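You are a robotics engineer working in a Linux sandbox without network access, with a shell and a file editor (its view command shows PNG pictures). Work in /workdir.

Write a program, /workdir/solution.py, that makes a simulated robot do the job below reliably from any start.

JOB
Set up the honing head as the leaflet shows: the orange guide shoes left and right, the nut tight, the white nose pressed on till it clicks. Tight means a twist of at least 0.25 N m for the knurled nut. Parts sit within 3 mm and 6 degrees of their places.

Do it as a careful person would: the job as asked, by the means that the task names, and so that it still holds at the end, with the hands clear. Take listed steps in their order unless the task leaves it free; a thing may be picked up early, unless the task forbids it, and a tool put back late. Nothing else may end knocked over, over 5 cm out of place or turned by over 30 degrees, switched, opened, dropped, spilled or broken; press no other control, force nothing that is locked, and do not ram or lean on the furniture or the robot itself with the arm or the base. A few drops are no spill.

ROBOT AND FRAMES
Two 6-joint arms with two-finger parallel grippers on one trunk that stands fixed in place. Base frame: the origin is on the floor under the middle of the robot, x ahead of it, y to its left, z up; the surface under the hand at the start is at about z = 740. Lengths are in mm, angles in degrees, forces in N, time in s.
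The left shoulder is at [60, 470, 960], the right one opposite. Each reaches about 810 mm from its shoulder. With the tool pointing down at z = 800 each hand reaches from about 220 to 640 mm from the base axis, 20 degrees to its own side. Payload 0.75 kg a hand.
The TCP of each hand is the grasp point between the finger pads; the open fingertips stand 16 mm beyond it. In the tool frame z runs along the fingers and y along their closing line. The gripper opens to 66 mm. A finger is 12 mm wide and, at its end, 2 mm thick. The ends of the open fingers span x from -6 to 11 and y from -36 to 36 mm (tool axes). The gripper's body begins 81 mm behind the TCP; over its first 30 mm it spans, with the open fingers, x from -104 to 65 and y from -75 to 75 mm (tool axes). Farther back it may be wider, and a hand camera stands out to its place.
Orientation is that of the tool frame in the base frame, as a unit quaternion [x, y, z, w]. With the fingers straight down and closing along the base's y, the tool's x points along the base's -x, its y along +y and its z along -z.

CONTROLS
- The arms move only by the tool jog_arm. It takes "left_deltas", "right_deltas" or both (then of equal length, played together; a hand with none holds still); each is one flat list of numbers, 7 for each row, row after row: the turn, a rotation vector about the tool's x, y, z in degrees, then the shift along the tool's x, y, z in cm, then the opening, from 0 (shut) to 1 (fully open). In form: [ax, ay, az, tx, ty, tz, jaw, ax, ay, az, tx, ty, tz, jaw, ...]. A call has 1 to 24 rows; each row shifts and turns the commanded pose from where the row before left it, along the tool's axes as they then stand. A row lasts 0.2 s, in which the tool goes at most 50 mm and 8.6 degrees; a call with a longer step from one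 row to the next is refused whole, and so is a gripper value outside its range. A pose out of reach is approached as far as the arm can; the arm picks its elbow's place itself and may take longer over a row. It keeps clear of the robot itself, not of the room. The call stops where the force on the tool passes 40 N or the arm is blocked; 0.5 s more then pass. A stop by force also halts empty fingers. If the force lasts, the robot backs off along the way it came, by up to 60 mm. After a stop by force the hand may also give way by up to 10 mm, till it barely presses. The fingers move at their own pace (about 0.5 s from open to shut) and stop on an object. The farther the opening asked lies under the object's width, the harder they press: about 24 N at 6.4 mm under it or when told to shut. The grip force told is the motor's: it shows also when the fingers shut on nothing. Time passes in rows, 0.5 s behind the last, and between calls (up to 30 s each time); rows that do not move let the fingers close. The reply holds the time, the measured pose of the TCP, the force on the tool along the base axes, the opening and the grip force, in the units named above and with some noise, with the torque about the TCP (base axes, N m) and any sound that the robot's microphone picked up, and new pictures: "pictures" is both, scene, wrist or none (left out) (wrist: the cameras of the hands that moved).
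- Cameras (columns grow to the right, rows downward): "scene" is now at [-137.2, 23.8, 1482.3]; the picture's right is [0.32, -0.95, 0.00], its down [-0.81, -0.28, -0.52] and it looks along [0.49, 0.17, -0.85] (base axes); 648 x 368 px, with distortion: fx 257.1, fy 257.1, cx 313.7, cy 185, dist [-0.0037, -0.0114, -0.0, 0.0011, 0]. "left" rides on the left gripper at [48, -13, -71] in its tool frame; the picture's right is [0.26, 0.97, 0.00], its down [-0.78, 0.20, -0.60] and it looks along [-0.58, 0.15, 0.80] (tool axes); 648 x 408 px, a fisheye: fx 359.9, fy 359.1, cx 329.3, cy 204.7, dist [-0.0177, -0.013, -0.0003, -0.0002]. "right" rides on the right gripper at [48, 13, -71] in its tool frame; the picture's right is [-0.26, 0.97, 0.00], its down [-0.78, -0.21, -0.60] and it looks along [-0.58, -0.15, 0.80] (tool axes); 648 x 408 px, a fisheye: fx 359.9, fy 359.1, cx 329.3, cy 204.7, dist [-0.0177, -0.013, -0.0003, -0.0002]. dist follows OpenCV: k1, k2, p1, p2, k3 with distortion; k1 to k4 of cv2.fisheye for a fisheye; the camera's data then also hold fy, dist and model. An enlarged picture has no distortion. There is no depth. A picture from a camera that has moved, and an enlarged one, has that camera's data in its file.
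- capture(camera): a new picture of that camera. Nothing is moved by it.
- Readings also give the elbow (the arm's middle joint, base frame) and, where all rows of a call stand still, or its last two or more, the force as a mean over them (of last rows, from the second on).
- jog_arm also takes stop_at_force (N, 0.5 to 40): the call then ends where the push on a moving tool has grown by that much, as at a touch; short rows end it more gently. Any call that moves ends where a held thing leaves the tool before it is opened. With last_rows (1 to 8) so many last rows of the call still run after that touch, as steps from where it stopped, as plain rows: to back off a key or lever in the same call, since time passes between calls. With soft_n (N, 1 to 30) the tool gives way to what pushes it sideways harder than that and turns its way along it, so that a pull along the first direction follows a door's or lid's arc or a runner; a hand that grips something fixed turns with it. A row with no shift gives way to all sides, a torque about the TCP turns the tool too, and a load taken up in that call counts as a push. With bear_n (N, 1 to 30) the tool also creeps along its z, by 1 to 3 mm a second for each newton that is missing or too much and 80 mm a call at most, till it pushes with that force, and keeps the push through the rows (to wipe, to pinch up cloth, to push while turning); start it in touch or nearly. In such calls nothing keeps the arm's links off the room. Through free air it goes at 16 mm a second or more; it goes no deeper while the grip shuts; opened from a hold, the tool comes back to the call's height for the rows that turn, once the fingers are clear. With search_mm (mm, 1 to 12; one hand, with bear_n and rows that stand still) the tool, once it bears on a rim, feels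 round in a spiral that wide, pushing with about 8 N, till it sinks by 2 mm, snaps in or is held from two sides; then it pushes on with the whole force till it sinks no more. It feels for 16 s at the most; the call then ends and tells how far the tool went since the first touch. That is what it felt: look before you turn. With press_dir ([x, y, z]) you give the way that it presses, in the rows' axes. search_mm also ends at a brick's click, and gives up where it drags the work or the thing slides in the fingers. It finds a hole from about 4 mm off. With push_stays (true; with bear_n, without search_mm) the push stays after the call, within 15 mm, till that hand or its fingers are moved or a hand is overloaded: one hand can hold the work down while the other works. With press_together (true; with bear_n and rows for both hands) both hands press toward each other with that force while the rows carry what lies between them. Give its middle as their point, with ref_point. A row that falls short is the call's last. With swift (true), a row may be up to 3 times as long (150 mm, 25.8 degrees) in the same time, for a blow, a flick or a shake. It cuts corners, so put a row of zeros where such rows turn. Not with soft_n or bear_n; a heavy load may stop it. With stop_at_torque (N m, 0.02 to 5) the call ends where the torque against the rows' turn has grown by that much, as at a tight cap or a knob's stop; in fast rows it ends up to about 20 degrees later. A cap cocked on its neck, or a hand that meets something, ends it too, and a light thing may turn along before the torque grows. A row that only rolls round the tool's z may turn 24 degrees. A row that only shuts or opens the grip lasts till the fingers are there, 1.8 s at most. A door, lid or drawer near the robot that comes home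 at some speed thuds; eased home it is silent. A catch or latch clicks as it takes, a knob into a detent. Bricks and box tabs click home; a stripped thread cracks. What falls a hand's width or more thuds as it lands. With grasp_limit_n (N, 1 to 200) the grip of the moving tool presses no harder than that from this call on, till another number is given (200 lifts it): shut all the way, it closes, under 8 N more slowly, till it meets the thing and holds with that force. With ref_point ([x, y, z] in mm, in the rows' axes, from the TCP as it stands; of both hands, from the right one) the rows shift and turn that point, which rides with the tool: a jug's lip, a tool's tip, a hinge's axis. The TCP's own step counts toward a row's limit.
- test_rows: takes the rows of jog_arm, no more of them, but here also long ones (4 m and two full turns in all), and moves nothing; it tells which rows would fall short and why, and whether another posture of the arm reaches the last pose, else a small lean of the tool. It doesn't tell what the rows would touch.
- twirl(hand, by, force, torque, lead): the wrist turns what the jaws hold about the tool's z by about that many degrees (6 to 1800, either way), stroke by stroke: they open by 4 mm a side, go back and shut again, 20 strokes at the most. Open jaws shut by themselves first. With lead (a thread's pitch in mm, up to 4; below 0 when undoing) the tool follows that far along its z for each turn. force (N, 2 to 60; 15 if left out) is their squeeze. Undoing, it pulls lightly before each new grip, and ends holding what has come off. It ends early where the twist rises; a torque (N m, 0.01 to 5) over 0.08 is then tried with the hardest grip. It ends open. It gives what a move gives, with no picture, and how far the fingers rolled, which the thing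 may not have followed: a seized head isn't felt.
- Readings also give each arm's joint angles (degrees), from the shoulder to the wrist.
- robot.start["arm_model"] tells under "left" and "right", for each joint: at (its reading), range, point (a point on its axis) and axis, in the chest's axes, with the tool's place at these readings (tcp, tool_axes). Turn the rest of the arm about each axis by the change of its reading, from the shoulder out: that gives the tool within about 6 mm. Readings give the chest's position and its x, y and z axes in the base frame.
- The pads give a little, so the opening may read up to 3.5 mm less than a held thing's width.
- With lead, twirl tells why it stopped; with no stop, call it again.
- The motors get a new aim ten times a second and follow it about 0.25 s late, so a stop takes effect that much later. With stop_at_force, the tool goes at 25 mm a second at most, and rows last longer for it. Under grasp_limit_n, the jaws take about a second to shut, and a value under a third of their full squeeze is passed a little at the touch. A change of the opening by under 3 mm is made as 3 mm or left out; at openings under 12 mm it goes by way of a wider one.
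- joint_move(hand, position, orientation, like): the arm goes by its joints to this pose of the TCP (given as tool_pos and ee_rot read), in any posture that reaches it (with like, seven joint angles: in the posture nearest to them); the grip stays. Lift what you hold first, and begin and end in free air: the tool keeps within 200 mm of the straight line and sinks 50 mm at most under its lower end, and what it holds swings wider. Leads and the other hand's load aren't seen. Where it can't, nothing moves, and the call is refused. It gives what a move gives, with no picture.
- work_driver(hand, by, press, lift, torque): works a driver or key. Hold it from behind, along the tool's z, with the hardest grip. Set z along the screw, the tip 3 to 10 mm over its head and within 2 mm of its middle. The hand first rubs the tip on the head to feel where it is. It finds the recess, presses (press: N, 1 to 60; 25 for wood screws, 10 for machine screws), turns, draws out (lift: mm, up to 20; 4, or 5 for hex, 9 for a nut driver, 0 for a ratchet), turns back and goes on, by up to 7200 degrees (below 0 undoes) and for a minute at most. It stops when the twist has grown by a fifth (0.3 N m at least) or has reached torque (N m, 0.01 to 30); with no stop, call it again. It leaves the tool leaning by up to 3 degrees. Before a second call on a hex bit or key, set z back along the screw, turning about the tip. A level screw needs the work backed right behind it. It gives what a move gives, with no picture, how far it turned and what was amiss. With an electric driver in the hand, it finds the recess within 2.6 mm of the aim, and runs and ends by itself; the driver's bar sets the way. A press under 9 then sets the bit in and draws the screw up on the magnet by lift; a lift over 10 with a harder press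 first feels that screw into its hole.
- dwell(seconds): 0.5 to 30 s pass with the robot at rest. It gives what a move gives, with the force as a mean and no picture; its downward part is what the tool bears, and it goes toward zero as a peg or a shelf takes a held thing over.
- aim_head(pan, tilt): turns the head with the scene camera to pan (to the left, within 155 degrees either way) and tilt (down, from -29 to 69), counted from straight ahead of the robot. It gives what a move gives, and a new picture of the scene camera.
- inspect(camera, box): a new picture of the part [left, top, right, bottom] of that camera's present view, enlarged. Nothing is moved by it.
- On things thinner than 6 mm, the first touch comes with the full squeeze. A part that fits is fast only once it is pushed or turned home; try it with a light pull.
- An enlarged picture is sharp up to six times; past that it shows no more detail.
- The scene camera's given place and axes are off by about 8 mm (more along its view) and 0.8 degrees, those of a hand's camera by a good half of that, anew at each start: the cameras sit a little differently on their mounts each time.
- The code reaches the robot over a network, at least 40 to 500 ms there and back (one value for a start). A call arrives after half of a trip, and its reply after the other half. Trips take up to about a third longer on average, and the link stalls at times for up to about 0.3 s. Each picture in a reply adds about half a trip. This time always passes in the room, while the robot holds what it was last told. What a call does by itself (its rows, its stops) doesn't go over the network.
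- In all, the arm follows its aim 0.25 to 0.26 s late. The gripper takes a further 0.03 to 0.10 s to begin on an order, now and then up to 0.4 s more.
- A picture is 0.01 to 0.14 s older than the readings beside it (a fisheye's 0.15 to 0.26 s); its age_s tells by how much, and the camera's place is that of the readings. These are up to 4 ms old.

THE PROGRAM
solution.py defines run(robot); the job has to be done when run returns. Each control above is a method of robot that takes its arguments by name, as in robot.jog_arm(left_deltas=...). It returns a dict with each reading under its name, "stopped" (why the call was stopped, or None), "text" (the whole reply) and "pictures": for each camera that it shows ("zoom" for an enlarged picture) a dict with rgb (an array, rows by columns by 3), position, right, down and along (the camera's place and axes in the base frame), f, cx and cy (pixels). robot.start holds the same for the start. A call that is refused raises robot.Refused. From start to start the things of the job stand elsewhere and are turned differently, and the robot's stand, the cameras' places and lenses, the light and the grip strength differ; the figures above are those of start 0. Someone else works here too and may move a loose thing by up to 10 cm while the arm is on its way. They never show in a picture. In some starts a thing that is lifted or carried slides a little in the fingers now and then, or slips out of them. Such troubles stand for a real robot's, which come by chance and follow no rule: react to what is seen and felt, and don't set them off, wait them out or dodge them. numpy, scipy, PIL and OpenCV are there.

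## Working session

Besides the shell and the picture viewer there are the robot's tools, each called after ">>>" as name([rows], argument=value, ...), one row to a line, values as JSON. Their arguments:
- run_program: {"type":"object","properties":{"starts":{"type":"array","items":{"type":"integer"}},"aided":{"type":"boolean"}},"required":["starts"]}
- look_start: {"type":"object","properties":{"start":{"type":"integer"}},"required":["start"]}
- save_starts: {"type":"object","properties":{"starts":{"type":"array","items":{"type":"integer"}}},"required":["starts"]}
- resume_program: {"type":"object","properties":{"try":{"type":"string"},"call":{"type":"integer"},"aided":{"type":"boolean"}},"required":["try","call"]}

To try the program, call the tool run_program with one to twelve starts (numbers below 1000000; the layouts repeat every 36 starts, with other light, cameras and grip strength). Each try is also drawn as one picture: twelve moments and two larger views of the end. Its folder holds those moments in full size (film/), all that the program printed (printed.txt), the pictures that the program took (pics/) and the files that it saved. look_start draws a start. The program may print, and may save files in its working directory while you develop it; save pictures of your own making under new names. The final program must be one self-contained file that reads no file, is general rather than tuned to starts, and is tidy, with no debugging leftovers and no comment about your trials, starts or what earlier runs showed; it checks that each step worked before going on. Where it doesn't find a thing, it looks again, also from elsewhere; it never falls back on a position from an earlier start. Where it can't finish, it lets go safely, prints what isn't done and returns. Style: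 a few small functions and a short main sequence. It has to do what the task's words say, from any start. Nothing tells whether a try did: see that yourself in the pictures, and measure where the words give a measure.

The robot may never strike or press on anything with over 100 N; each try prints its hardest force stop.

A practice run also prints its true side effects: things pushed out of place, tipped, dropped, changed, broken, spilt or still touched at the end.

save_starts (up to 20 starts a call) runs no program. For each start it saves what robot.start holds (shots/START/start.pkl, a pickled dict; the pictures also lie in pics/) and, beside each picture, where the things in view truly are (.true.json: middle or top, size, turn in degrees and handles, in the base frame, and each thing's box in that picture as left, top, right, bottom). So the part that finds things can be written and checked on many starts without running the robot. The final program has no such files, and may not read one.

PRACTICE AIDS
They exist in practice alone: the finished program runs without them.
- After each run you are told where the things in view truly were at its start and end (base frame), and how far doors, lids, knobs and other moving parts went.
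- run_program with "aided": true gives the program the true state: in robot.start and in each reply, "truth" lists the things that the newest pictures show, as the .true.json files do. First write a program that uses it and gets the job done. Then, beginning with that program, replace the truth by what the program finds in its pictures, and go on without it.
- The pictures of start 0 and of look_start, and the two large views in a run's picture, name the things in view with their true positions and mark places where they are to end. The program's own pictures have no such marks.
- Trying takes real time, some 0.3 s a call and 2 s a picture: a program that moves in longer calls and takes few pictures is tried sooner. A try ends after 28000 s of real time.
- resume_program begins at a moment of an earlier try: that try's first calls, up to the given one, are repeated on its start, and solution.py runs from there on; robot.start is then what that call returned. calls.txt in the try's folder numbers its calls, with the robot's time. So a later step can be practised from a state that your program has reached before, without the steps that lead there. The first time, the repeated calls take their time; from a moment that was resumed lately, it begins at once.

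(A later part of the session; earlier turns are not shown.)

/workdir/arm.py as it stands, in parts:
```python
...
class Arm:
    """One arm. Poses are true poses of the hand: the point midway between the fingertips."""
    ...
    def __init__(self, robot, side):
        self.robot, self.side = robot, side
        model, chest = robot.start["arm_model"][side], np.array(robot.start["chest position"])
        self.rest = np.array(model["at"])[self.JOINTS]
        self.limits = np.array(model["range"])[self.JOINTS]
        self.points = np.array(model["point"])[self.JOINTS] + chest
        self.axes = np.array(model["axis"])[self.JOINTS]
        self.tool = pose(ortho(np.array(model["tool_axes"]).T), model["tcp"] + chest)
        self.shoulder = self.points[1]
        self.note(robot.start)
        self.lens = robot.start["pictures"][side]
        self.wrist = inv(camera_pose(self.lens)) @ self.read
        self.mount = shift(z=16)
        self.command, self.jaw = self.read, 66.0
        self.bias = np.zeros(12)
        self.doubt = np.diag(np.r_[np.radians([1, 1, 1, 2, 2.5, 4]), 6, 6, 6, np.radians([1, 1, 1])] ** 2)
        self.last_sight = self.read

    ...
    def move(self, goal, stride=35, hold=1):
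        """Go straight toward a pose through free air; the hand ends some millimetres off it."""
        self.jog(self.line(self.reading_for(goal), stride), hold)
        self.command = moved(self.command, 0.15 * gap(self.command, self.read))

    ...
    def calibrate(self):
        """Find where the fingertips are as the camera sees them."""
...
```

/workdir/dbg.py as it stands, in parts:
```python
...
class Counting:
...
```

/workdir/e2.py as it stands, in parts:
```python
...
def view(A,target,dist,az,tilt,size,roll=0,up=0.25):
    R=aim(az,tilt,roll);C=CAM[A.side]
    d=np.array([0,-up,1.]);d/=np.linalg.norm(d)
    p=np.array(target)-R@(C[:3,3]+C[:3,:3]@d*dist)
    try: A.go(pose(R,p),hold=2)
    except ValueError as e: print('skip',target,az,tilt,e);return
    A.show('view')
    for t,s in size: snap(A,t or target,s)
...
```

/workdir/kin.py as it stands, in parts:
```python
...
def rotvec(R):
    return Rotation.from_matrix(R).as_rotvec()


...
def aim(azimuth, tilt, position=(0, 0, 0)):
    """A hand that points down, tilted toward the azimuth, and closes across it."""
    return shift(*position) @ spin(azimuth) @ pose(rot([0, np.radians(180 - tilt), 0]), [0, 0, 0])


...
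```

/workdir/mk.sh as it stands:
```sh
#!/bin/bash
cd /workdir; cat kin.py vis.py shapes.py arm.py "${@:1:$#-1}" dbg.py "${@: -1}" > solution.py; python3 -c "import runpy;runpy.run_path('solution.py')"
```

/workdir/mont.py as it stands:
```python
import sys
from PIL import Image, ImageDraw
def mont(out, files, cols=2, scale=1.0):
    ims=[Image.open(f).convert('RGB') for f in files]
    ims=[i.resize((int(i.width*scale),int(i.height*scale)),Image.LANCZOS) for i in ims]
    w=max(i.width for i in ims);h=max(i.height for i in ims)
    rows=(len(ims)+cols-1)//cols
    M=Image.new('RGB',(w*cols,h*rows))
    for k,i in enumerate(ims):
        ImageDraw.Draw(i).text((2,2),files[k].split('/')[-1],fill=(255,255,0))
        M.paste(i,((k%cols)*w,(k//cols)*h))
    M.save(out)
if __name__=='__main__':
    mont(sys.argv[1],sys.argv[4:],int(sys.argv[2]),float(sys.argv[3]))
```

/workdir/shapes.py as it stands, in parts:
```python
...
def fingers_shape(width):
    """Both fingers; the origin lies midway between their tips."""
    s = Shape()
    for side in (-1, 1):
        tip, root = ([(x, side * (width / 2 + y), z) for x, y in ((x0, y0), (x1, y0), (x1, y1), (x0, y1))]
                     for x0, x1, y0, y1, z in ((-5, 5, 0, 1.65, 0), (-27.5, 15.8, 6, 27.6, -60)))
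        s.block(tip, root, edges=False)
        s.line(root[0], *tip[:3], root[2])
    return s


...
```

View /workdir/v/a.png

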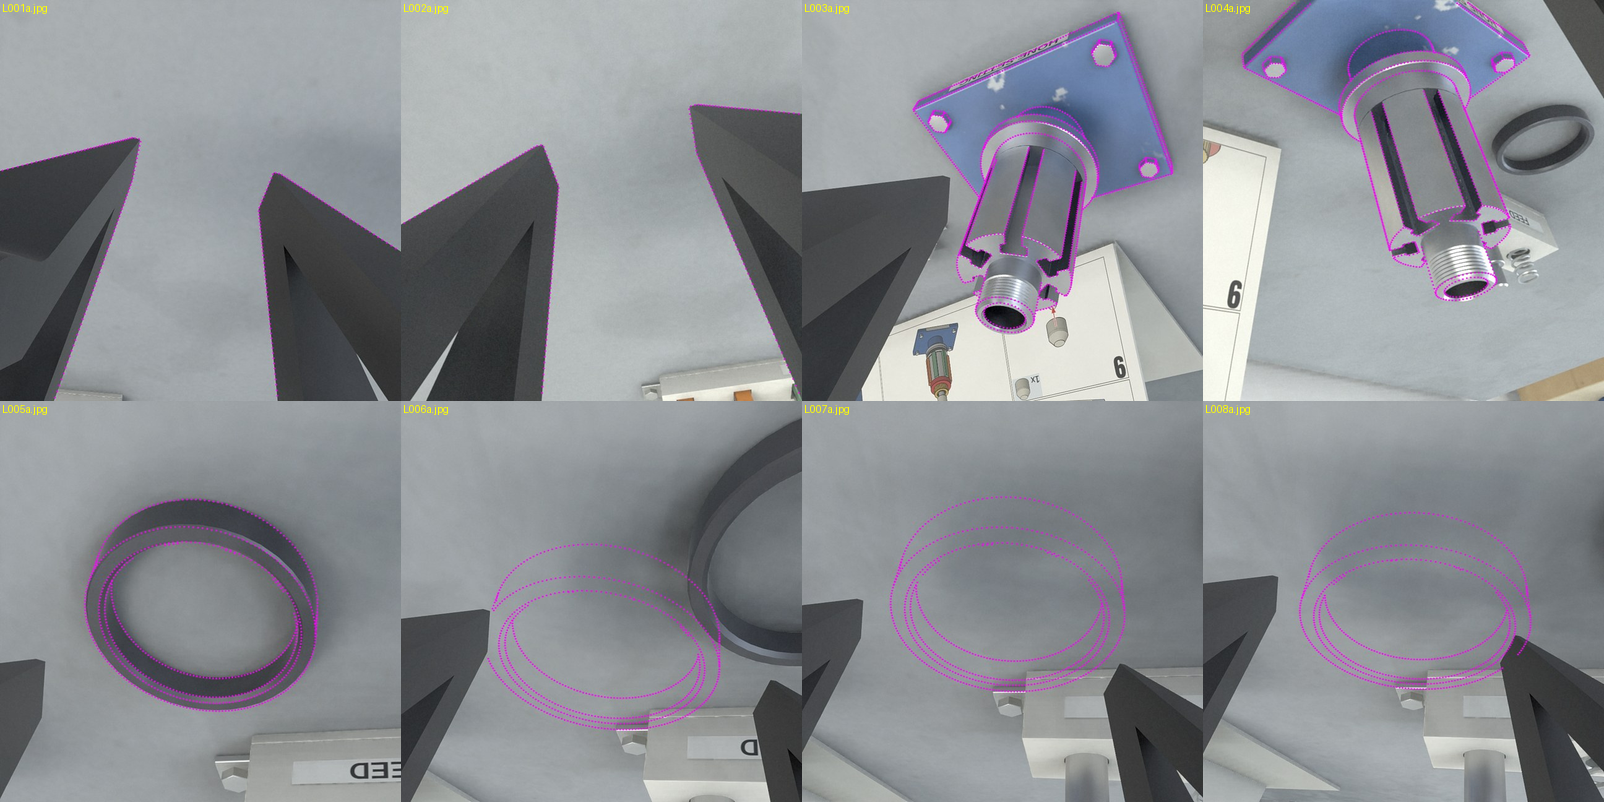

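```bash
cd /workdir
cat > e7.py <<'EOF'


def run(robot):
    robot = Counting(robot)
    L, R = Arm(robot, 'left'), Arm(robot, 'right')
    L.move(aim(-10, 0, [280, 440, 900])); R.move(aim(10, 0, [280, -440, 900]))
    for A in (L, R):
        A.calibrate(); print(A.side, A.mount[:3, 3], np.degrees(rotvec(A.mount[:3, :3])), A.width)
    r = robot.aim_head(pan=0, tilt=50)
    d = r['pictures']['scene']; cx, cy = d['cx'], d['cy']
    robot.inspect(camera='scene', box=[int(cx - 140), int(cy - 80), int(cx + 140), int(cy + 80)])
    robot.inspect(camera='scene', box=[int(cx - 140), int(cy - 60), int(cx + 20), int(cy + 60)])
    robot.inspect(camera='scene', box=[int(cx - 20), int(cy - 60), int(cx + 140), int(cy + 60)])
    L.jaw = R.jaw = 66
    L.move(aim(-20, -10, [380, 260, 1000])); R.move(aim(20, -10, [380, -200, 1000]))
    for A in (L, R): robot.inspect(camera=A.side, box=[60, 0, 600, 408])
EOF
./mk.sh e7.py
```

```text
(no output)
```

>>> run_program(starts=[0,1,2,4,5,6,7,8,9,10])

```text
start 0: the program ran to its end; ended at 17 s after 14 calls; force stops 0; side effects: none; picture: runs/011_start0/film.png
truly, at the start (base frame, mm): lower keeper ring middle [451.0, 143.0, 745.0], turned -109.0 degrees; honing stone middle [580.0, -88.0, 774.0], turned -180.0 degrees; honing stone middle [580.0, -132.0, 774.0], turned -180.0 degrees; honing stone middle [580.0, -177.0, 774.0], turned -180.0 degrees; honing stone middle [580.0, -223.0, 774.0], turned -180.0 degrees; guide shoe middle [580.0, -268.0, 774.0], turned -180.0 degrees; guide shoe middle [580.0, -312.0, 774.0], turned -180.0 degrees; return spring middle [620.0, 262.0, 767.0], turned -90.0 degrees; feed cone middle [620.0, 218.0, 775.0], turned -90.0 degrees; upper keeper ring middle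 [488.0, 294.0, 745.0], turned -80.0 degrees; knurled nut middle [513.0, -113.0, 746.0], turned -67.0 degrees; pilot nose middle [461.0, -196.0, 753.0], turned -75.0 degrees
truly, at the end (base frame, mm): lower keeper ring middle [451.0, 143.0, 745.0], turned -109.0 degrees; honing stone middle [580.0, -88.0, 774.0], turned -180.0 degrees; honing stone middle [580.0, -132.0, 774.0], turned -180.0 degrees; honing stone middle [580.0, -177.0, 774.0], turned -180.0 degrees; honing stone middle [580.0, -223.0, 774.0], turned -180.0 degrees; guide shoe middle [580.0, -268.0, 774.0], turned -180.0 degrees; guide shoe middle [580.0, -312.0, 774.0], turned -180.0 degrees; return spring middle [620.0, 262.0, 767.0], turned -90.0 degrees; feed cone middle [620.0, 218.0, 775.0], turned -90.0 degrees; upper keeper ring middle [488.0, 294.0, 745.0], turned -80.0 degrees; knurled nut middle [513.0, -113.0, 746.0], turned -67.0 degrees; pilot nose middle [461.0, -196.0, 753.0], turned -75.0 degrees; leaflet middle [751.0, -232.0, 873.0], turned -88.0 degrees
  L1 ? s=0.98 r=16 d=[-6.18 -7.89 -1.14] w=[-0.6  -1.3  -0.77] 0.0s
left [ 4.7  -8.84 17.26] [ 0.36 -1.37  0.79] 30.0
  L2 ? s=0.98 r=16 d=[ 2.16 -1.69 -3.24] w=[ 0.07 -0.95  0.28] 0.0s
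right [-1.82 -2.09 19.21] [ 0.09 -0.94 -0.29] 30.0

start 1: the program ran to its end; ended at 18 s after 14 calls; force stops 0; side effects: none; picture: runs/011_start1/film.png
truly, at the start (base frame, mm): lower keeper ring middle [558.0, 193.0, 745.0], turned -90.0 degrees; honing stone middle [580.0, -88.0, 774.0], turned -180.0 degrees; honing stone middle [580.0, -132.0, 774.0], turned -180.0 degrees; honing stone middle [580.0, -177.0, 774.0], turned -180.0 degrees; honing stone middle [580.0, -223.0, 774.0], turned -180.0 degrees; guide shoe middle [580.0, -268.0, 774.0], turned -180.0 degrees; guide shoe middle [580.0, -312.0, 774.0], turned -180.0 degrees; return spring middle [620.0, 262.0, 767.0], turned -90.0 degrees; feed cone middle [620.0, 218.0, 775.0], turned -90.0 degrees; upper keeper ring middle [545.0, 289.0, 745.0], turned -79.0 degrees; knurled nut middle [503.0, -121.0, 746.0], turned -69.0 degrees; pilot nose middle [369.0, -89.0, 753.0], turned -73.0 degrees
truly, at the end (base frame, mm): lower keeper ring middle [558.0, 193.0, 745.0], turned -90.0 degrees; honing stone middle [580.0, -88.0, 774.0], turned -180.0 degrees; honing stone middle [580.0, -132.0, 774.0], turned -180.0 degrees; honing stone middle [580.0, -177.0, 774.0], turned -180.0 degrees; honing stone middle [580.0, -223.0, 774.0], turned -180.0 degrees; guide shoe middle [580.0, -268.0, 774.0], turned -180.0 degrees; guide shoe middle [580.0, -312.0, 774.0], turned -180.0 degrees; return spring middle [620.0, 262.0, 767.0], turned -90.0 degrees; feed cone middle [620.0, 218.0, 775.0], turned -90.0 degrees; upper keeper ring middle [545.0, 289.0, 745.0], turned -79.0 degrees; knurled nut middle [503.0, -121.0, 746.0], turned -69.0 degrees; pilot nose middle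 [369.0, -89.0, 753.0], turned -73.0 degrees; leaflet middle [768.0, -120.0, 873.0], turned -79.0 degrees
  L1 ? s=0.98 r=16 d=[-5.09 -5.12 -1.11] w=[-0.93 -1.24 -0.53] 0.0s
left [ 4.14 -5.9  17.2 ] [ 0.71 -1.37  0.56] 30.1
  L2 ? s=0.97 r=16 d=[-5.64 -0.39 -1.11] w=[ 0.21 -0.82  0.44] 0.0s
right [ 5.62  0.58 17.08] [-0.07 -0.85 -0.43] 30.1

start 2: the program ran to its end; ended at 22 s after 14 calls; force stops 0; side effects: none; picture: runs/011_start2/film.png
truly, at the start (base frame, mm): lower keeper ring middle [373.0, 177.0, 745.0], turned -71.0 degrees; honing stone middle [580.0, -88.0, 774.0], turned 180.0 degrees; honing stone middle [580.0, -133.0, 774.0], turned 180.0 degrees; honing stone middle [580.0, -178.0, 774.0], turned 180.0 degrees; honing stone middle [580.0, -223.0, 774.0], turned 180.0 degrees; guide shoe middle [580.0, -268.0, 774.0], turned 180.0 degrees; guide shoe middle [580.0, -313.0, 774.0], turned 180.0 degrees; return spring middle [620.0, 262.0, 767.0], turned -90.0 degrees; feed cone middle [620.0, 218.0, 775.0], turned -90.0 degrees; upper keeper ring middle [541.0, 215.0, 745.0], turned -127.0 degrees; knurled nut middle [508.0, -82.0, 746.0], turned -56.0 degrees; pilot nose middle [537.0, -212.0, 753.0], turned -99.0 degrees
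truly, at the end (base frame, mm): lower keeper ring middle [373.0, 177.0, 745.0], turned -71.0 degrees; honing stone middle [580.0, -88.0, 774.0], turned 180.0 degrees; honing stone middle [580.0, -133.0, 774.0], turned 180.0 degrees; honing stone middle [580.0, -178.0, 774.0], turned 180.0 degrees; honing stone middle [580.0, -223.0, 774.0], turned 180.0 degrees; guide shoe middle [580.0, -268.0, 774.0], turned 180.0 degrees; guide shoe middle [580.0, -313.0, 774.0], turned 180.0 degrees; return spring middle [620.0, 262.0, 767.0], turned -90.0 degrees; feed cone middle [620.0, 218.0, 775.0], turned -90.0 degrees; upper keeper ring middle [541.0, 215.0, 745.0], turned -127.0 degrees; knurled nut middle [508.0, -82.0, 746.0], turned -56.0 degrees; pilot nose middle [537.0, -212.0, 753.0], turned -99.0 degrees
  L1 ? s=0.98 r=16 d=[-3.78  7.61 -4.52] w=[-0.24 -1.37 -0.29] 0.0s
left [ 5.07  6.9  20.38] [-0.   -1.39  0.31] 30.0
  L2 ? s=0.98 r=16 d=[-2.59 -2.01  5.46] w=[ 0.18 -1.25  0.83] 0.0s
right [ 2.86 -1.63 10.55] [ 0.03 -1.27 -0.81] 30.0

start 4: the program ran to its end; ended at 14 s after 14 calls; force stops 0; side effects: none; picture: runs/011_start4/film.png
truly, at the start (base frame, mm): lower keeper ring middle [429.0, 188.0, 745.0], turned -71.0 degrees; honing stone middle [580.0, -88.0, 774.0], turned 180.0 degrees; honing stone middle [580.0, -133.0, 774.0], turned 180.0 degrees; honing stone middle [580.0, -178.0, 774.0], turned 180.0 degrees; honing stone middle [580.0, -223.0, 774.0], turned 180.0 degrees; guide shoe middle [580.0, -268.0, 774.0], turned 180.0 degrees; guide shoe middle [580.0, -313.0, 774.0], turned 180.0 degrees; return spring middle [620.0, 262.0, 767.0], turned -90.0 degrees; feed cone middle [620.0, 218.0, 775.0],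 turned -90.0 degrees; upper keeper ring middle [412.0, 305.0, 745.0], turned -89.0 degrees; knurled nut middle [455.0, -132.0, 746.0], turned -94.0 degrees; pilot nose middle [377.0, -153.0, 753.0], turned -126.0 degrees
truly, at the end (base frame, mm): lower keeper ring middle [429.0, 188.0, 745.0], turned -71.0 degrees; honing stone middle [580.0, -88.0, 774.0], turned 180.0 degrees; honing stone middle [580.0, -133.0, 774.0], turned 180.0 degrees; honing stone middle [580.0, -178.0, 774.0], turned 180.0 degrees; honing stone middle [580.0, -223.0, 774.0], turned 180.0 degrees; guide shoe middle [580.0, -268.0, 774.0], turned 180.0 degrees; guide shoe middle [580.0, -313.0, 774.0], turned 180.0 degrees; return spring middle [620.0, 262.0, 767.0], turned -90.0 degrees; feed cone middle [620.0, 218.0, 775.0], turned -90.0 degrees; upper keeper ring middle [412.0, 305.0, 745.0], turned -89.0 degrees; knurled nut middle [455.0, -132.0, 746.0], turned -94.0 degrees; pilot nose middle [377.0, -153.0, 753.0], turned -126.0 degrees; leaflet middle [746.0, -155.0, 873.0], turned -83.0 degrees
  L1 ? s=0.98 r=16 d=[-9.3  -2.25  0.76] w=[-0.12 -1.02  0.07] 0.0s
left [ 8.76 -3.84 15.21] [-0.06 -1.03 -0.05] 30.1
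  L2 ? s=0.98 r=16 d=[-5.59  1.61  7.44] w=[ 0.1  -0.77  0.13] 0.0s
right [5.17 2.69 8.58] [ 0.04 -0.77 -0.14] 30.1

start 5: the program ran to its end; ended at 15 s after 14 calls; force stops 0; side effects: none; picture: runs/011_start5/film.png
truly, at the start (base frame, mm): lower keeper ring middle [363.0, 111.0, 745.0], turned -87.0 degrees; honing stone middle [580.0, -88.0, 774.0], turned -180.0 degrees; honing stone middle [580.0, -132.0, 774.0], turned -180.0 degrees; honing stone middle [580.0, -177.0, 774.0], turned -180.0 degrees; honing stone middle [580.0, -223.0, 774.0], turned -180.0 degrees; guide shoe middle [580.0, -268.0, 774.0], turned -180.0 degrees; guide shoe middle [580.0, -312.0, 774.0], turned -180.0 degrees; return spring middle [620.0, 262.0, 767.0], turned -90.0 degrees; feed cone middle [620.0, 218.0, 775.0], turned -90.0 degrees; upper keeper ring middle [523.0, 334.0, 745.0], turned -93.0 degrees; knurled nut middle [394.0, 22.0, 746.0], turned -96.0 degrees; pilot nose middle [530.0, -252.0, 753.0], turned -60.0 degrees; leaflet middle [746.0, -118.0, 873.0], turned -78.0 degrees
truly, at the end (base frame, mm): lower keeper ring middle [363.0, 111.0, 745.0], turned -87.0 degrees; honing stone middle [580.0, -88.0, 774.0], turned -180.0 degrees; honing stone middle [580.0, -132.0, 774.0], turned -180.0 degrees; honing stone middle [580.0, -177.0, 774.0], turned -180.0 degrees; honing stone middle [580.0, -223.0, 774.0], turned -180.0 degrees; guide shoe middle [580.0, -268.0, 774.0], turned -180.0 degrees; guide shoe middle [580.0, -312.0, 774.0], turned -180.0 degrees; return spring middle [620.0, 262.0, 767.0], turned -90.0 degrees; feed cone middle [620.0, 218.0, 775.0], turned -90.0 degrees; upper keeper ring middle [523.0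, 334.0, 745.0], turned -93.0 degrees; knurled nut middle [394.0, 22.0, 746.0], turned -96.0 degrees; pilot nose middle [530.0, -252.0, 753.0], turned -60.0 degrees; leaflet middle [746.0, -118.0, 873.0], turned -78.0 degrees
  L1 ? s=0.66 r=16 d=[-7.56  4.91 -0.49] w=[ 0.24 -1.04  1.04] 0.0s
left [ 8.29  3.54 16.4 ] [-0.42 -1.   -1.02] 30.1
  L2 ? s=0.90 r=16 d=[ 1.03 -2.65 -9.42] w=[-0.11 -0.96 -0.96] 0.0s
right [-0.52 -2.96 25.37] [ 0.28 -0.94  0.94] 30.1

start 6: the program ran to its end; ended at 18 s after 14 calls; force stops 0; side effects: none; picture: runs/011_start6/film.png
truly, at the start (base frame, mm): lower keeper ring middle [420.0, 196.0, 745.0], turned -82.0 degrees; honing stone middle [580.0, -88.0, 774.0], turned 180.0 degrees; honing stone middle [580.0, -133.0, 774.0], turned 180.0 degrees; honing stone middle [580.0, -178.0, 774.0], turned 180.0 degrees; honing stone middle [580.0, -223.0, 774.0], turned 180.0 degrees; guide shoe middle [580.0, -268.0, 774.0], turned 180.0 degrees; guide shoe middle [580.0, -313.0, 774.0], turned 180.0 degrees; return spring middle [620.0, 262.0, 767.0], turned -90.0 degrees; feed cone middle [620.0, 218.0, 775.0], turned -90.0 degrees; upper keeper ring middle [453.0, 304.0, 745.0], turned -85.0 degrees; knurled nut middle [394.0, 20.0, 746.0], turned -89.0 degrees; pilot nose middle [370.0, -149.0, 753.0], turned -88.0 degrees
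truly, at the end (base frame, mm): lower keeper ring middle [420.0, 196.0, 745.0], turned -82.0 degrees; honing stone middle [580.0, -88.0, 774.0], turned 180.0 degrees; honing stone middle [580.0, -133.0, 774.0], turned 180.0 degrees; honing stone middle [580.0, -178.0, 774.0], turned 180.0 degrees; honing stone middle [580.0, -223.0, 774.0], turned 180.0 degrees; guide shoe middle [580.0, -268.0, 774.0], turned 180.0 degrees; guide shoe middle [580.0, -313.0, 774.0], turned 180.0 degrees; return spring middle [620.0, 262.0, 767.0], turned -90.0 degrees; feed cone middle [620.0, 218.0, 775.0], turned -90.0 degrees; upper keeper ring middle [453.0, 304.0, 745.0], turned -85.0 degrees; knurled nut middle [394.0, 20.0, 746.0], turned -89.0 degrees; pilot nose middle [370.0, -149.0, 753.0], turned -88.0 degrees; leaflet middle [759.0, -102.0, 873.0], turned -103.0 degrees
  L1 ? s=0.99 r=16 d=[-2.66  3.55  1.42] w=[-0.55 -1.52 -0.02] 0.0s
left [ 3.23  3.   14.51] [ 0.27 -1.59  0.04] 30.0
  L2 ? s=0.96 r=16 d=[-4.55  5.48  4.02] w=[ 0.72 -1.55  0.72] 0.0s
right [ 3.55  6.11 11.89] [-0.44 -1.66 -0.7 ] 30.0

start 7: the program ran to its end; ended at 14 s after 14 calls; force stops 0; side effects: none; picture: runs/011_start7/film.png
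truly, at the start (base frame, mm): lower keeper ring middle [413.0, 207.0, 745.0], turned -86.0 degrees; honing stone middle [580.0, -88.0, 774.0], turned -180.0 degrees; honing stone middle [580.0, -132.0, 774.0], turned -180.0 degrees; honing stone middle [580.0, -177.0, 774.0], turned -180.0 degrees; honing stone middle [580.0, -223.0, 774.0], turned -180.0 degrees; guide shoe middle [580.0, -268.0, 774.0], turned -180.0 degrees; guide shoe middle [580.0, -312.0, 774.0], turned -180.0 degrees; return spring middle [620.0, 262.0, 767.0], turned -90.0 degrees; feed cone middle [620.0, 218.0, 775.0], turned -90.0 degrees; upper keeper ring middle [539.0, 161.0, 745.0], turned -74.0 degrees; knurled nut middle [379.0, -19.0, 746.0], turned -93.0 degrees; pilot nose middle [445.0, -150.0, 753.0], turned -92.0 degrees
truly, at the end (base frame, mm): lower keeper ring middle [413.0, 207.0, 745.0], turned -86.0 degrees; honing stone middle [580.0, -88.0, 774.0], turned -180.0 degrees; honing stone middle [580.0, -132.0, 774.0], turned -180.0 degrees; honing stone middle [580.0, -177.0, 774.0], turned -180.0 degrees; honing stone middle [580.0, -223.0, 774.0], turned -180.0 degrees; guide shoe middle [580.0, -268.0, 774.0], turned -180.0 degrees; guide shoe middle [580.0, -312.0, 774.0], turned -180.0 degrees; return spring middle [620.0, 262.0, 767.0], turned -90.0 degrees; feed cone middle [620.0, 218.0, 775.0], turned -90.0 degrees; upper keeper ring middle [539.0, 161.0, 745.0], turned -74.0 degrees; knurled nut middle [379.0, -19.0, 746.0], turned -93.0 degrees; pilot nose middle [445.0, -150.0, 753.0], turned -92.0 degrees; leaflet middle [760.0, -251.0, 873.0], turned -84.0 degrees
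  L1 ? s=0.98 r=16 d=[-3.44  0.6   4.77] w=[-0.27 -0.88 -0.25] 0.0s
left [ 3.48 -0.09 11.22] [ 0.11 -0.91  0.26] 30.0
  L2 ? s=0.98 r=16 d=[-1.28  2.54 -8.46] w=[ 0.24 -1.2   0.81] 0.0s
right [ 0.82  2.84 24.42] [-0.02 -1.24 -0.79] 30.0

start 8: the program ran to its end; ended at 17 s after 14 calls; force stops 0; side effects: none; picture: runs/011_start8/film.png
truly, at the start (base frame, mm): lower keeper ring middle [418.0, 120.0, 745.0], turned -102.0 degrees; honing stone middle [580.0, -88.0, 774.0], turned -180.0 degrees; honing stone middle [580.0, -132.0, 774.0], turned -180.0 degrees; honing stone middle [580.0, -177.0, 774.0], turned -180.0 degrees; honing stone middle [580.0, -223.0, 774.0], turned -180.0 degrees; guide shoe middle [580.0, -268.0, 774.0], turned -180.0 degrees; guide shoe middle [580.0, -312.0, 774.0], turned -180.0 degrees; return spring middle [620.0, 262.0, 767.0], turned -90.0 degrees; feed cone middle [620.0, 218.0, 775.0], turned -90.0 degrees; upper keeper ring middle [492.0, 277.0, 745.0], turned -96.0 degrees; knurled nut middle [386.0, -97.0, 746.0], turned -117.0 degrees; pilot nose middle [536.0, -145.0, 753.0], turned -104.0 degrees
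truly, at the end (base frame, mm): lower keeper ring middle [418.0, 120.0, 745.0], turned -102.0 degrees; honing stone middle [580.0, -88.0, 774.0], turned -180.0 degrees; honing stone middle [580.0, -132.0, 774.0], turned -180.0 degrees; honing stone middle [580.0, -177.0, 774.0], turned -180.0 degrees; honing stone middle [580.0, -223.0, 774.0], turned -180.0 degrees; guide shoe middle [580.0, -268.0, 774.0], turned -180.0 degrees; guide shoe middle [580.0, -312.0, 774.0], turned -180.0 degrees; return spring middle [620.0, 262.0, 767.0], turned -90.0 degrees; feed cone middle [620.0, 218.0, 775.0], turned -90.0 degrees; upper keeper ring middle [492.0, 277.0, 745.0], turned -96.0 degrees; knurled nut middle [386.0, -97.0, 746.0], turned -117.0 degrees; pilot nose middle [536.0, -145.0, 753.0], turned -104.0 degrees; leaflet middle [740.0, -230.0, 873.0], turned -84.0 degrees
  L1 ? s=0.98 r=16 d=[-6.73  1.95  2.48] w=[-0.39 -1.23 -0.46] 0.0s
left [ 6.96  0.69 13.48] [ 0.16 -1.27  0.48] 30.0
  L2 ? s=0.69 r=16 d=[-5.78  0.33  2.12] w=[ 0.19 -1.69 -1.22] 0.0s
right [ 5.63  1.36 13.88] [ 0.11 -1.72  1.19] 30.0

start 9: the program ran to its end; ended at 14 s after 14 calls; force stops 0; side effects: none; picture: runs/011_start9/film.png
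truly, at the start (base frame, mm): lower keeper ring middle [396.0, 163.0, 745.0], turned -123.0 degrees; honing stone middle [580.0, -88.0, 774.0], turned -180.0 degrees; honing stone middle [580.0, -132.0, 774.0], turned -180.0 degrees; honing stone middle [580.0, -177.0, 774.0], turned -180.0 degrees; honing stone middle [580.0, -223.0, 774.0], turned -180.0 degrees; guide shoe middle [580.0, -268.0, 774.0], turned -180.0 degrees; guide shoe middle [580.0, -312.0, 774.0], turned -180.0 degrees; return spring middle [620.0, 262.0, 767.0], turned -90.0 degrees; feed cone middle [620.0, 218.0, 775.0], turned -90.0 degrees; upper keeper ring middle [387.0, 297.0, 745.0], turned -88.0 degrees; knurled nut middle [367.0, -32.0, 746.0], turned -80.0 degrees; pilot nose middle [500.0, -76.0, 753.0], turned -92.0 degrees
truly, at the end (base frame, mm): lower keeper ring middle [396.0, 163.0, 745.0], turned -123.0 degrees; honing stone middle [580.0, -88.0, 774.0], turned -180.0 degrees; honing stone middle [580.0, -132.0, 774.0], turned -180.0 degrees; honing stone middle [580.0, -177.0, 774.0], turned -180.0 degrees; honing stone middle [580.0, -223.0, 774.0], turned -180.0 degrees; guide shoe middle [580.0, -268.0, 774.0], turned -180.0 degrees; guide shoe middle [580.0, -312.0, 774.0], turned -180.0 degrees; return spring middle [620.0, 262.0, 767.0], turned -90.0 degrees; feed cone middle [620.0, 218.0, 775.0], turned -90.0 degrees; upper keeper ring middle [387.0, 297.0, 745.0], turned -88.0 degrees; knurled nut middle [367.0, -32.0, 746.0], turned -80.0 degrees; pilot nose middle [500.0, -76.0, 753.0], turned -92.0 degrees; leaflet middle [768.0, -258.0, 873.0], turned -92.0 degrees
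  L1 ? s=0.98 r=16 d=[-8.43 -0.33 -3.58] w=[-0.33 -1.17  0.16] 0.0s
left [ 8.26 -1.73 19.59] [ 0.12 -1.21 -0.14] 30.0
  L2 ? s=0.96 r=16 d=[-10.11  -0.79  -0.17] w=[ 0.57 -0.83  0.34] 0.0s
right [10.1   0.99 16.17] [-0.42 -0.92 -0.32] 30.0

start 10: the program ran to its end; ended at 22 s after 14 calls; force stops 0; side effects: none; picture: runs/011_start10/film.png
truly, at the start (base frame, mm): lower keeper ring middle [340.0, 96.0, 745.0], turned -115.0 degrees; honing stone middle [580.0, -88.0, 774.0], turned -180.0 degrees; honing stone middle [580.0, -132.0, 774.0], turned -180.0 degrees; honing stone middle [580.0, -177.0, 774.0], turned -180.0 degrees; honing stone middle [580.0, -223.0, 774.0], turned -180.0 degrees; guide shoe middle [580.0, -268.0, 774.0], turned -180.0 degrees; guide shoe middle [580.0, -312.0, 774.0], turned -180.0 degrees; return spring middle [620.0, 262.0, 767.0], turned -90.0 degrees; feed cone middle [620.0, 218.0, 775.0], turned -90.0 degrees; upper keeper ring middle [467.0, 302.0, 745.0], turned -57.0 degrees; knurled nut middle [437.0, -77.0, 746.0], turned -84.0 degrees; pilot nose middle [349.0, -102.0, 753.0], turned -123.0 degrees
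truly, at the end (base frame, mm): lower keeper ring middle [340.0, 96.0, 745.0], turned -115.0 degrees; honing stone middle [580.0, -88.0, 774.0], turned -180.0 degrees; honing stone middle [580.0, -132.0, 774.0], turned -180.0 degrees; honing stone middle [580.0, -177.0, 774.0], turned -180.0 degrees; honing stone middle [580.0, -223.0, 774.0], turned -180.0 degrees; guide shoe middle [580.0, -268.0, 774.0], turned -180.0 degrees; guide shoe middle [580.0, -312.0, 774.0], turned -180.0 degrees; return spring middle [620.0, 262.0, 767.0], turned -90.0 degrees; feed cone middle [620.0, 218.0, 775.0], turned -90.0 degrees; upper keeper ring middle [467.0, 302.0, 745.0], turned -57.0 degrees; knurled nut middle [437.0, -77.0, 746.0], turned -84.0 degrees; pilot nose middle [349.0, -102.0, 753.0], turned -123.0 degrees; leaflet middle [781.0, -182.0, 873.0], turned -83.0 degrees
  L1 ? s=0.99 r=16 d=[-3.28  3.39 -2.77] w=[-0.23 -1.1  -0.11] 0.0s
left [ 3.83  2.81 18.71] [ 0.03 -1.12  0.13] 29.9
  L2 ? s=0.98 r=16 d=[-4.51 -2.73  8.39] w=[ 0.47 -1.35 -0.01] 0.0s
right [ 4.84 -2.07  7.6 ] [-0.23 -1.41  0.04] 29.9
```

```bash
ls /workdir/runs | tail -11
```

```text
010_start3
011_start0
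011_start1
011_start10
011_start2
011_start4
011_start5
011_start6
011_start7
011_start8
011_start9
```

```bash
cd /workdir && sed -i 's/(-27.5, 15.8, 6, 27.6, -60)/(-26.2, 17.1, 6, 27.6, -60)/' shapes.py && sed -i 's/self.mount = shift(z=16)/self.mount = shift(5, 0, 16)/' arm.py && ls runs/011_start5/pics/*.png; python3 mont.py v/a.png 3 0.95 runs/011_start{0,1,2,4,5,6,7,8,9}/pics/008_zoom.png runs/011_start5/L001a.jpg runs/011_start8/L002a.jpg runs/011_start8/pics/014_zoom.png
```

```text
runs/011_start5/pics/000_left.png
runs/011_start5/pics/000_right.png
runs/011_start5/pics/000_scene.png
runs/011_start5/pics/005_zoom.png
runs/011_start5/pics/007_zoom.png
runs/011_start5/pics/008_scene.png
runs/011_start5/pics/009_zoom.png
runs/011_start5/pics/010_zoom.png
runs/011_start5/pics/011_zoom.png
runs/011_start5/pics/015_zoom.png
runs/011_start5/pics/016_zoom.pngTraceback (most recent call last):
  File "/workdir/mont.py", line 14, in <module>
    mont(sys.argv[1],sys.argv[4:],int(sys.argv[2]),float(sys.argv[3]))
    ~~~~^^^^^^^^^^^^^^^^^^^^^^^^^^^^^^^^^^^^^^^^^^^^^^^^^^^^^^^^^^^^^^
  File "/workdir/mont.py", line 4, in mont
    ims=[Image.open(f).convert('RGB') for f in files]
         ~~~~~~~~~~^^^
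    fp = builtins.open(filename, "rb")
FileNotFoundError: [Errno 2] No such file or directory: 'runs/011_start0/pics/008_zoom.png'
```

View /workdir/v/a.png

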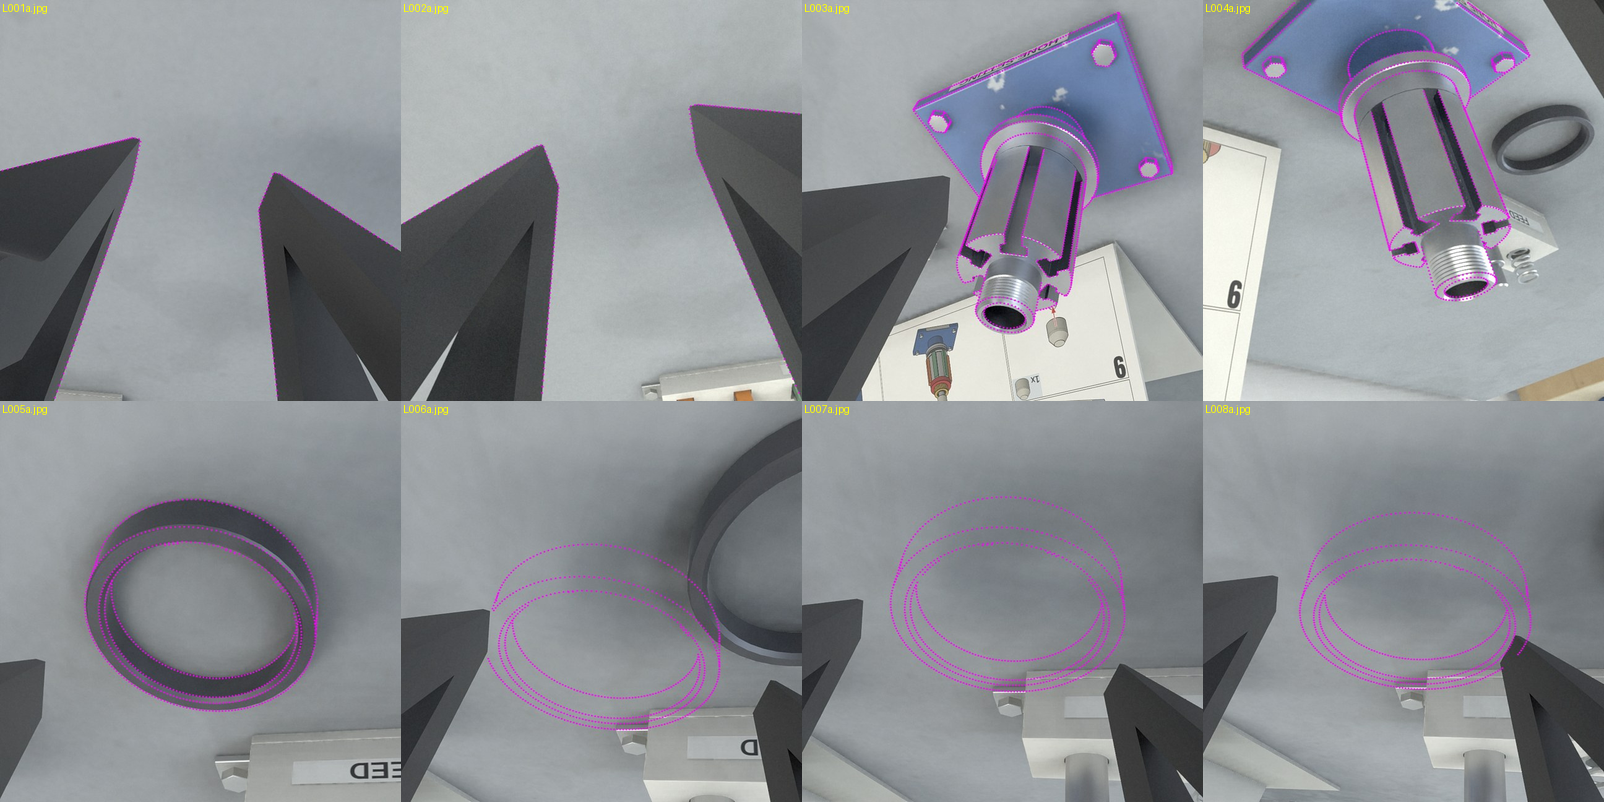

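```bash
cd /workdir && F=""; for s in 0 1 2 4 5 6 7 8 9; do F="$F $(ls runs/011_start$s/pics/*zoom.png | sed -n 3p)"; done; python3 mont.py v/a.png 3 0.85 $F && python3 mont.py v/b.png 4 0.6 runs/011_start5/L001a.jpg runs/011_start8/L002a.jpg $(ls runs/011_start8/pics/*zoom.png | sed -n 6,7p)
```

```text
(no output)
```

View /workdir/v/a.png

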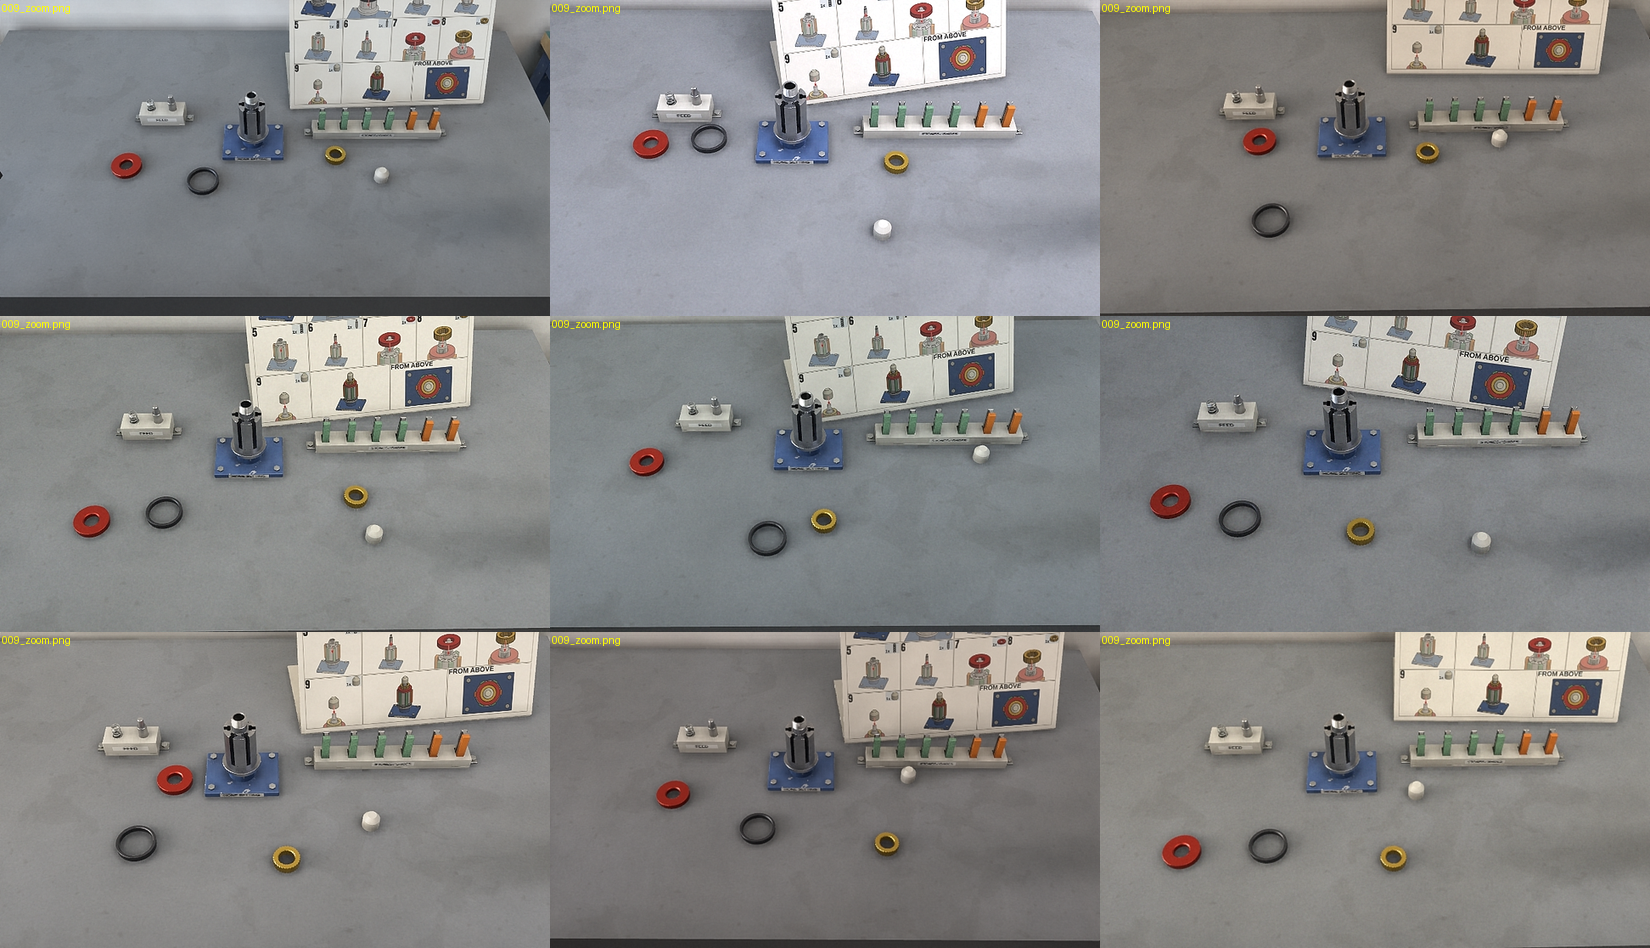

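View /workdir/v/b.png

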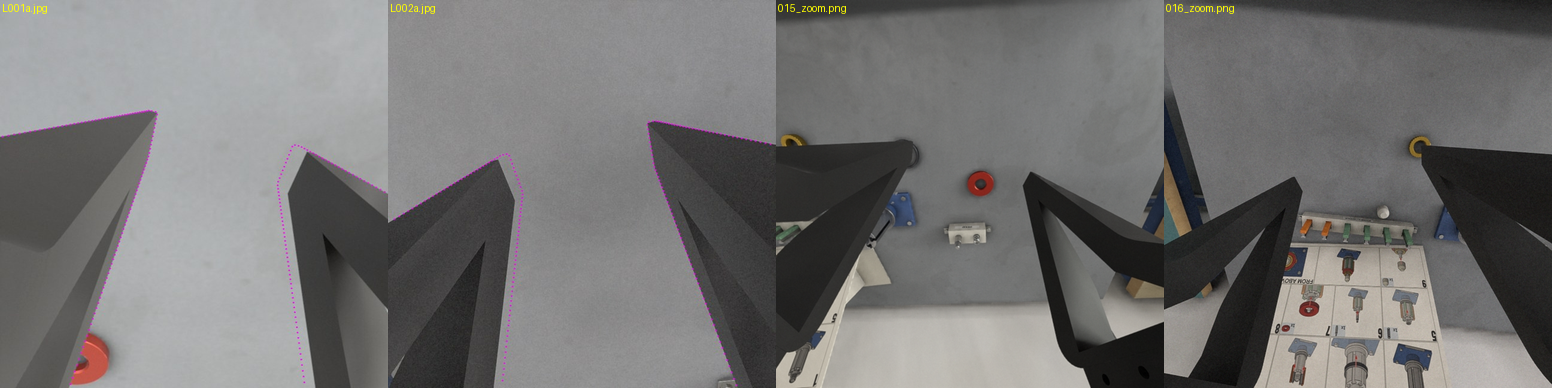

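```bash
cd /workdir && python3 mont.py v/b.png 2 1.0 runs/006_start3/pics/{019,022}_zoom.png && python3 - <<'EOF'
from PIL import Image
a=Image.open('/workdir/runs/006_start3/pics/019_zoom.png').crop((380,250,520,410)).resize((700,800),Image.BICUBIC)
b=Image.open('/workdir/runs/006_start3/pics/022_zoom.png').crop((380,260,520,420)).resize((700,800),Image.BICUBIC)
m=Image.new('RGB',(1400,800));m.paste(a,(0,0));m.paste(b,(700,0));m.save('/workdir/v/b.png')
EOF
ls v; cat cam.py | head -20
```

```text
a.png
b.png
x1.png
x2.png
import numpy as np, json, cv2
from PIL import Image
def load(p):
    d=json.load(open(p.replace('.png','.json')))
    for k in ('position','right','down','along','dist'):
        if k in d: d[k]=np.array(d[k],float)
    d['rgb']=np.array(Image.open(p).convert('RGB'))
    return d
def ray(c,u,v):
    x=(u-c['cx'])/c['f'];y=(v-c['cy'])/c.get('fy',c['f'])
    if c.get('model')=='fisheye':
        x,y=cv2.fisheye.undistortPoints(np.array([[[x,y]]]),np.eye(3),c['dist'][:4])[0,0]
    elif c.get('model')=='radial':
        x,y=cv2.undistortPoints(np.array([[[x,y]]]),np.eye(3),c['dist'])[0,0]
    d=x*c['right']+y*c['down']+c['along']
    return d/np.linalg.norm(d)
def onz(c,u,v,z):
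    d=ray(c,u,v);return c['position']+d*(z-c['position'][2])/d[2]
```

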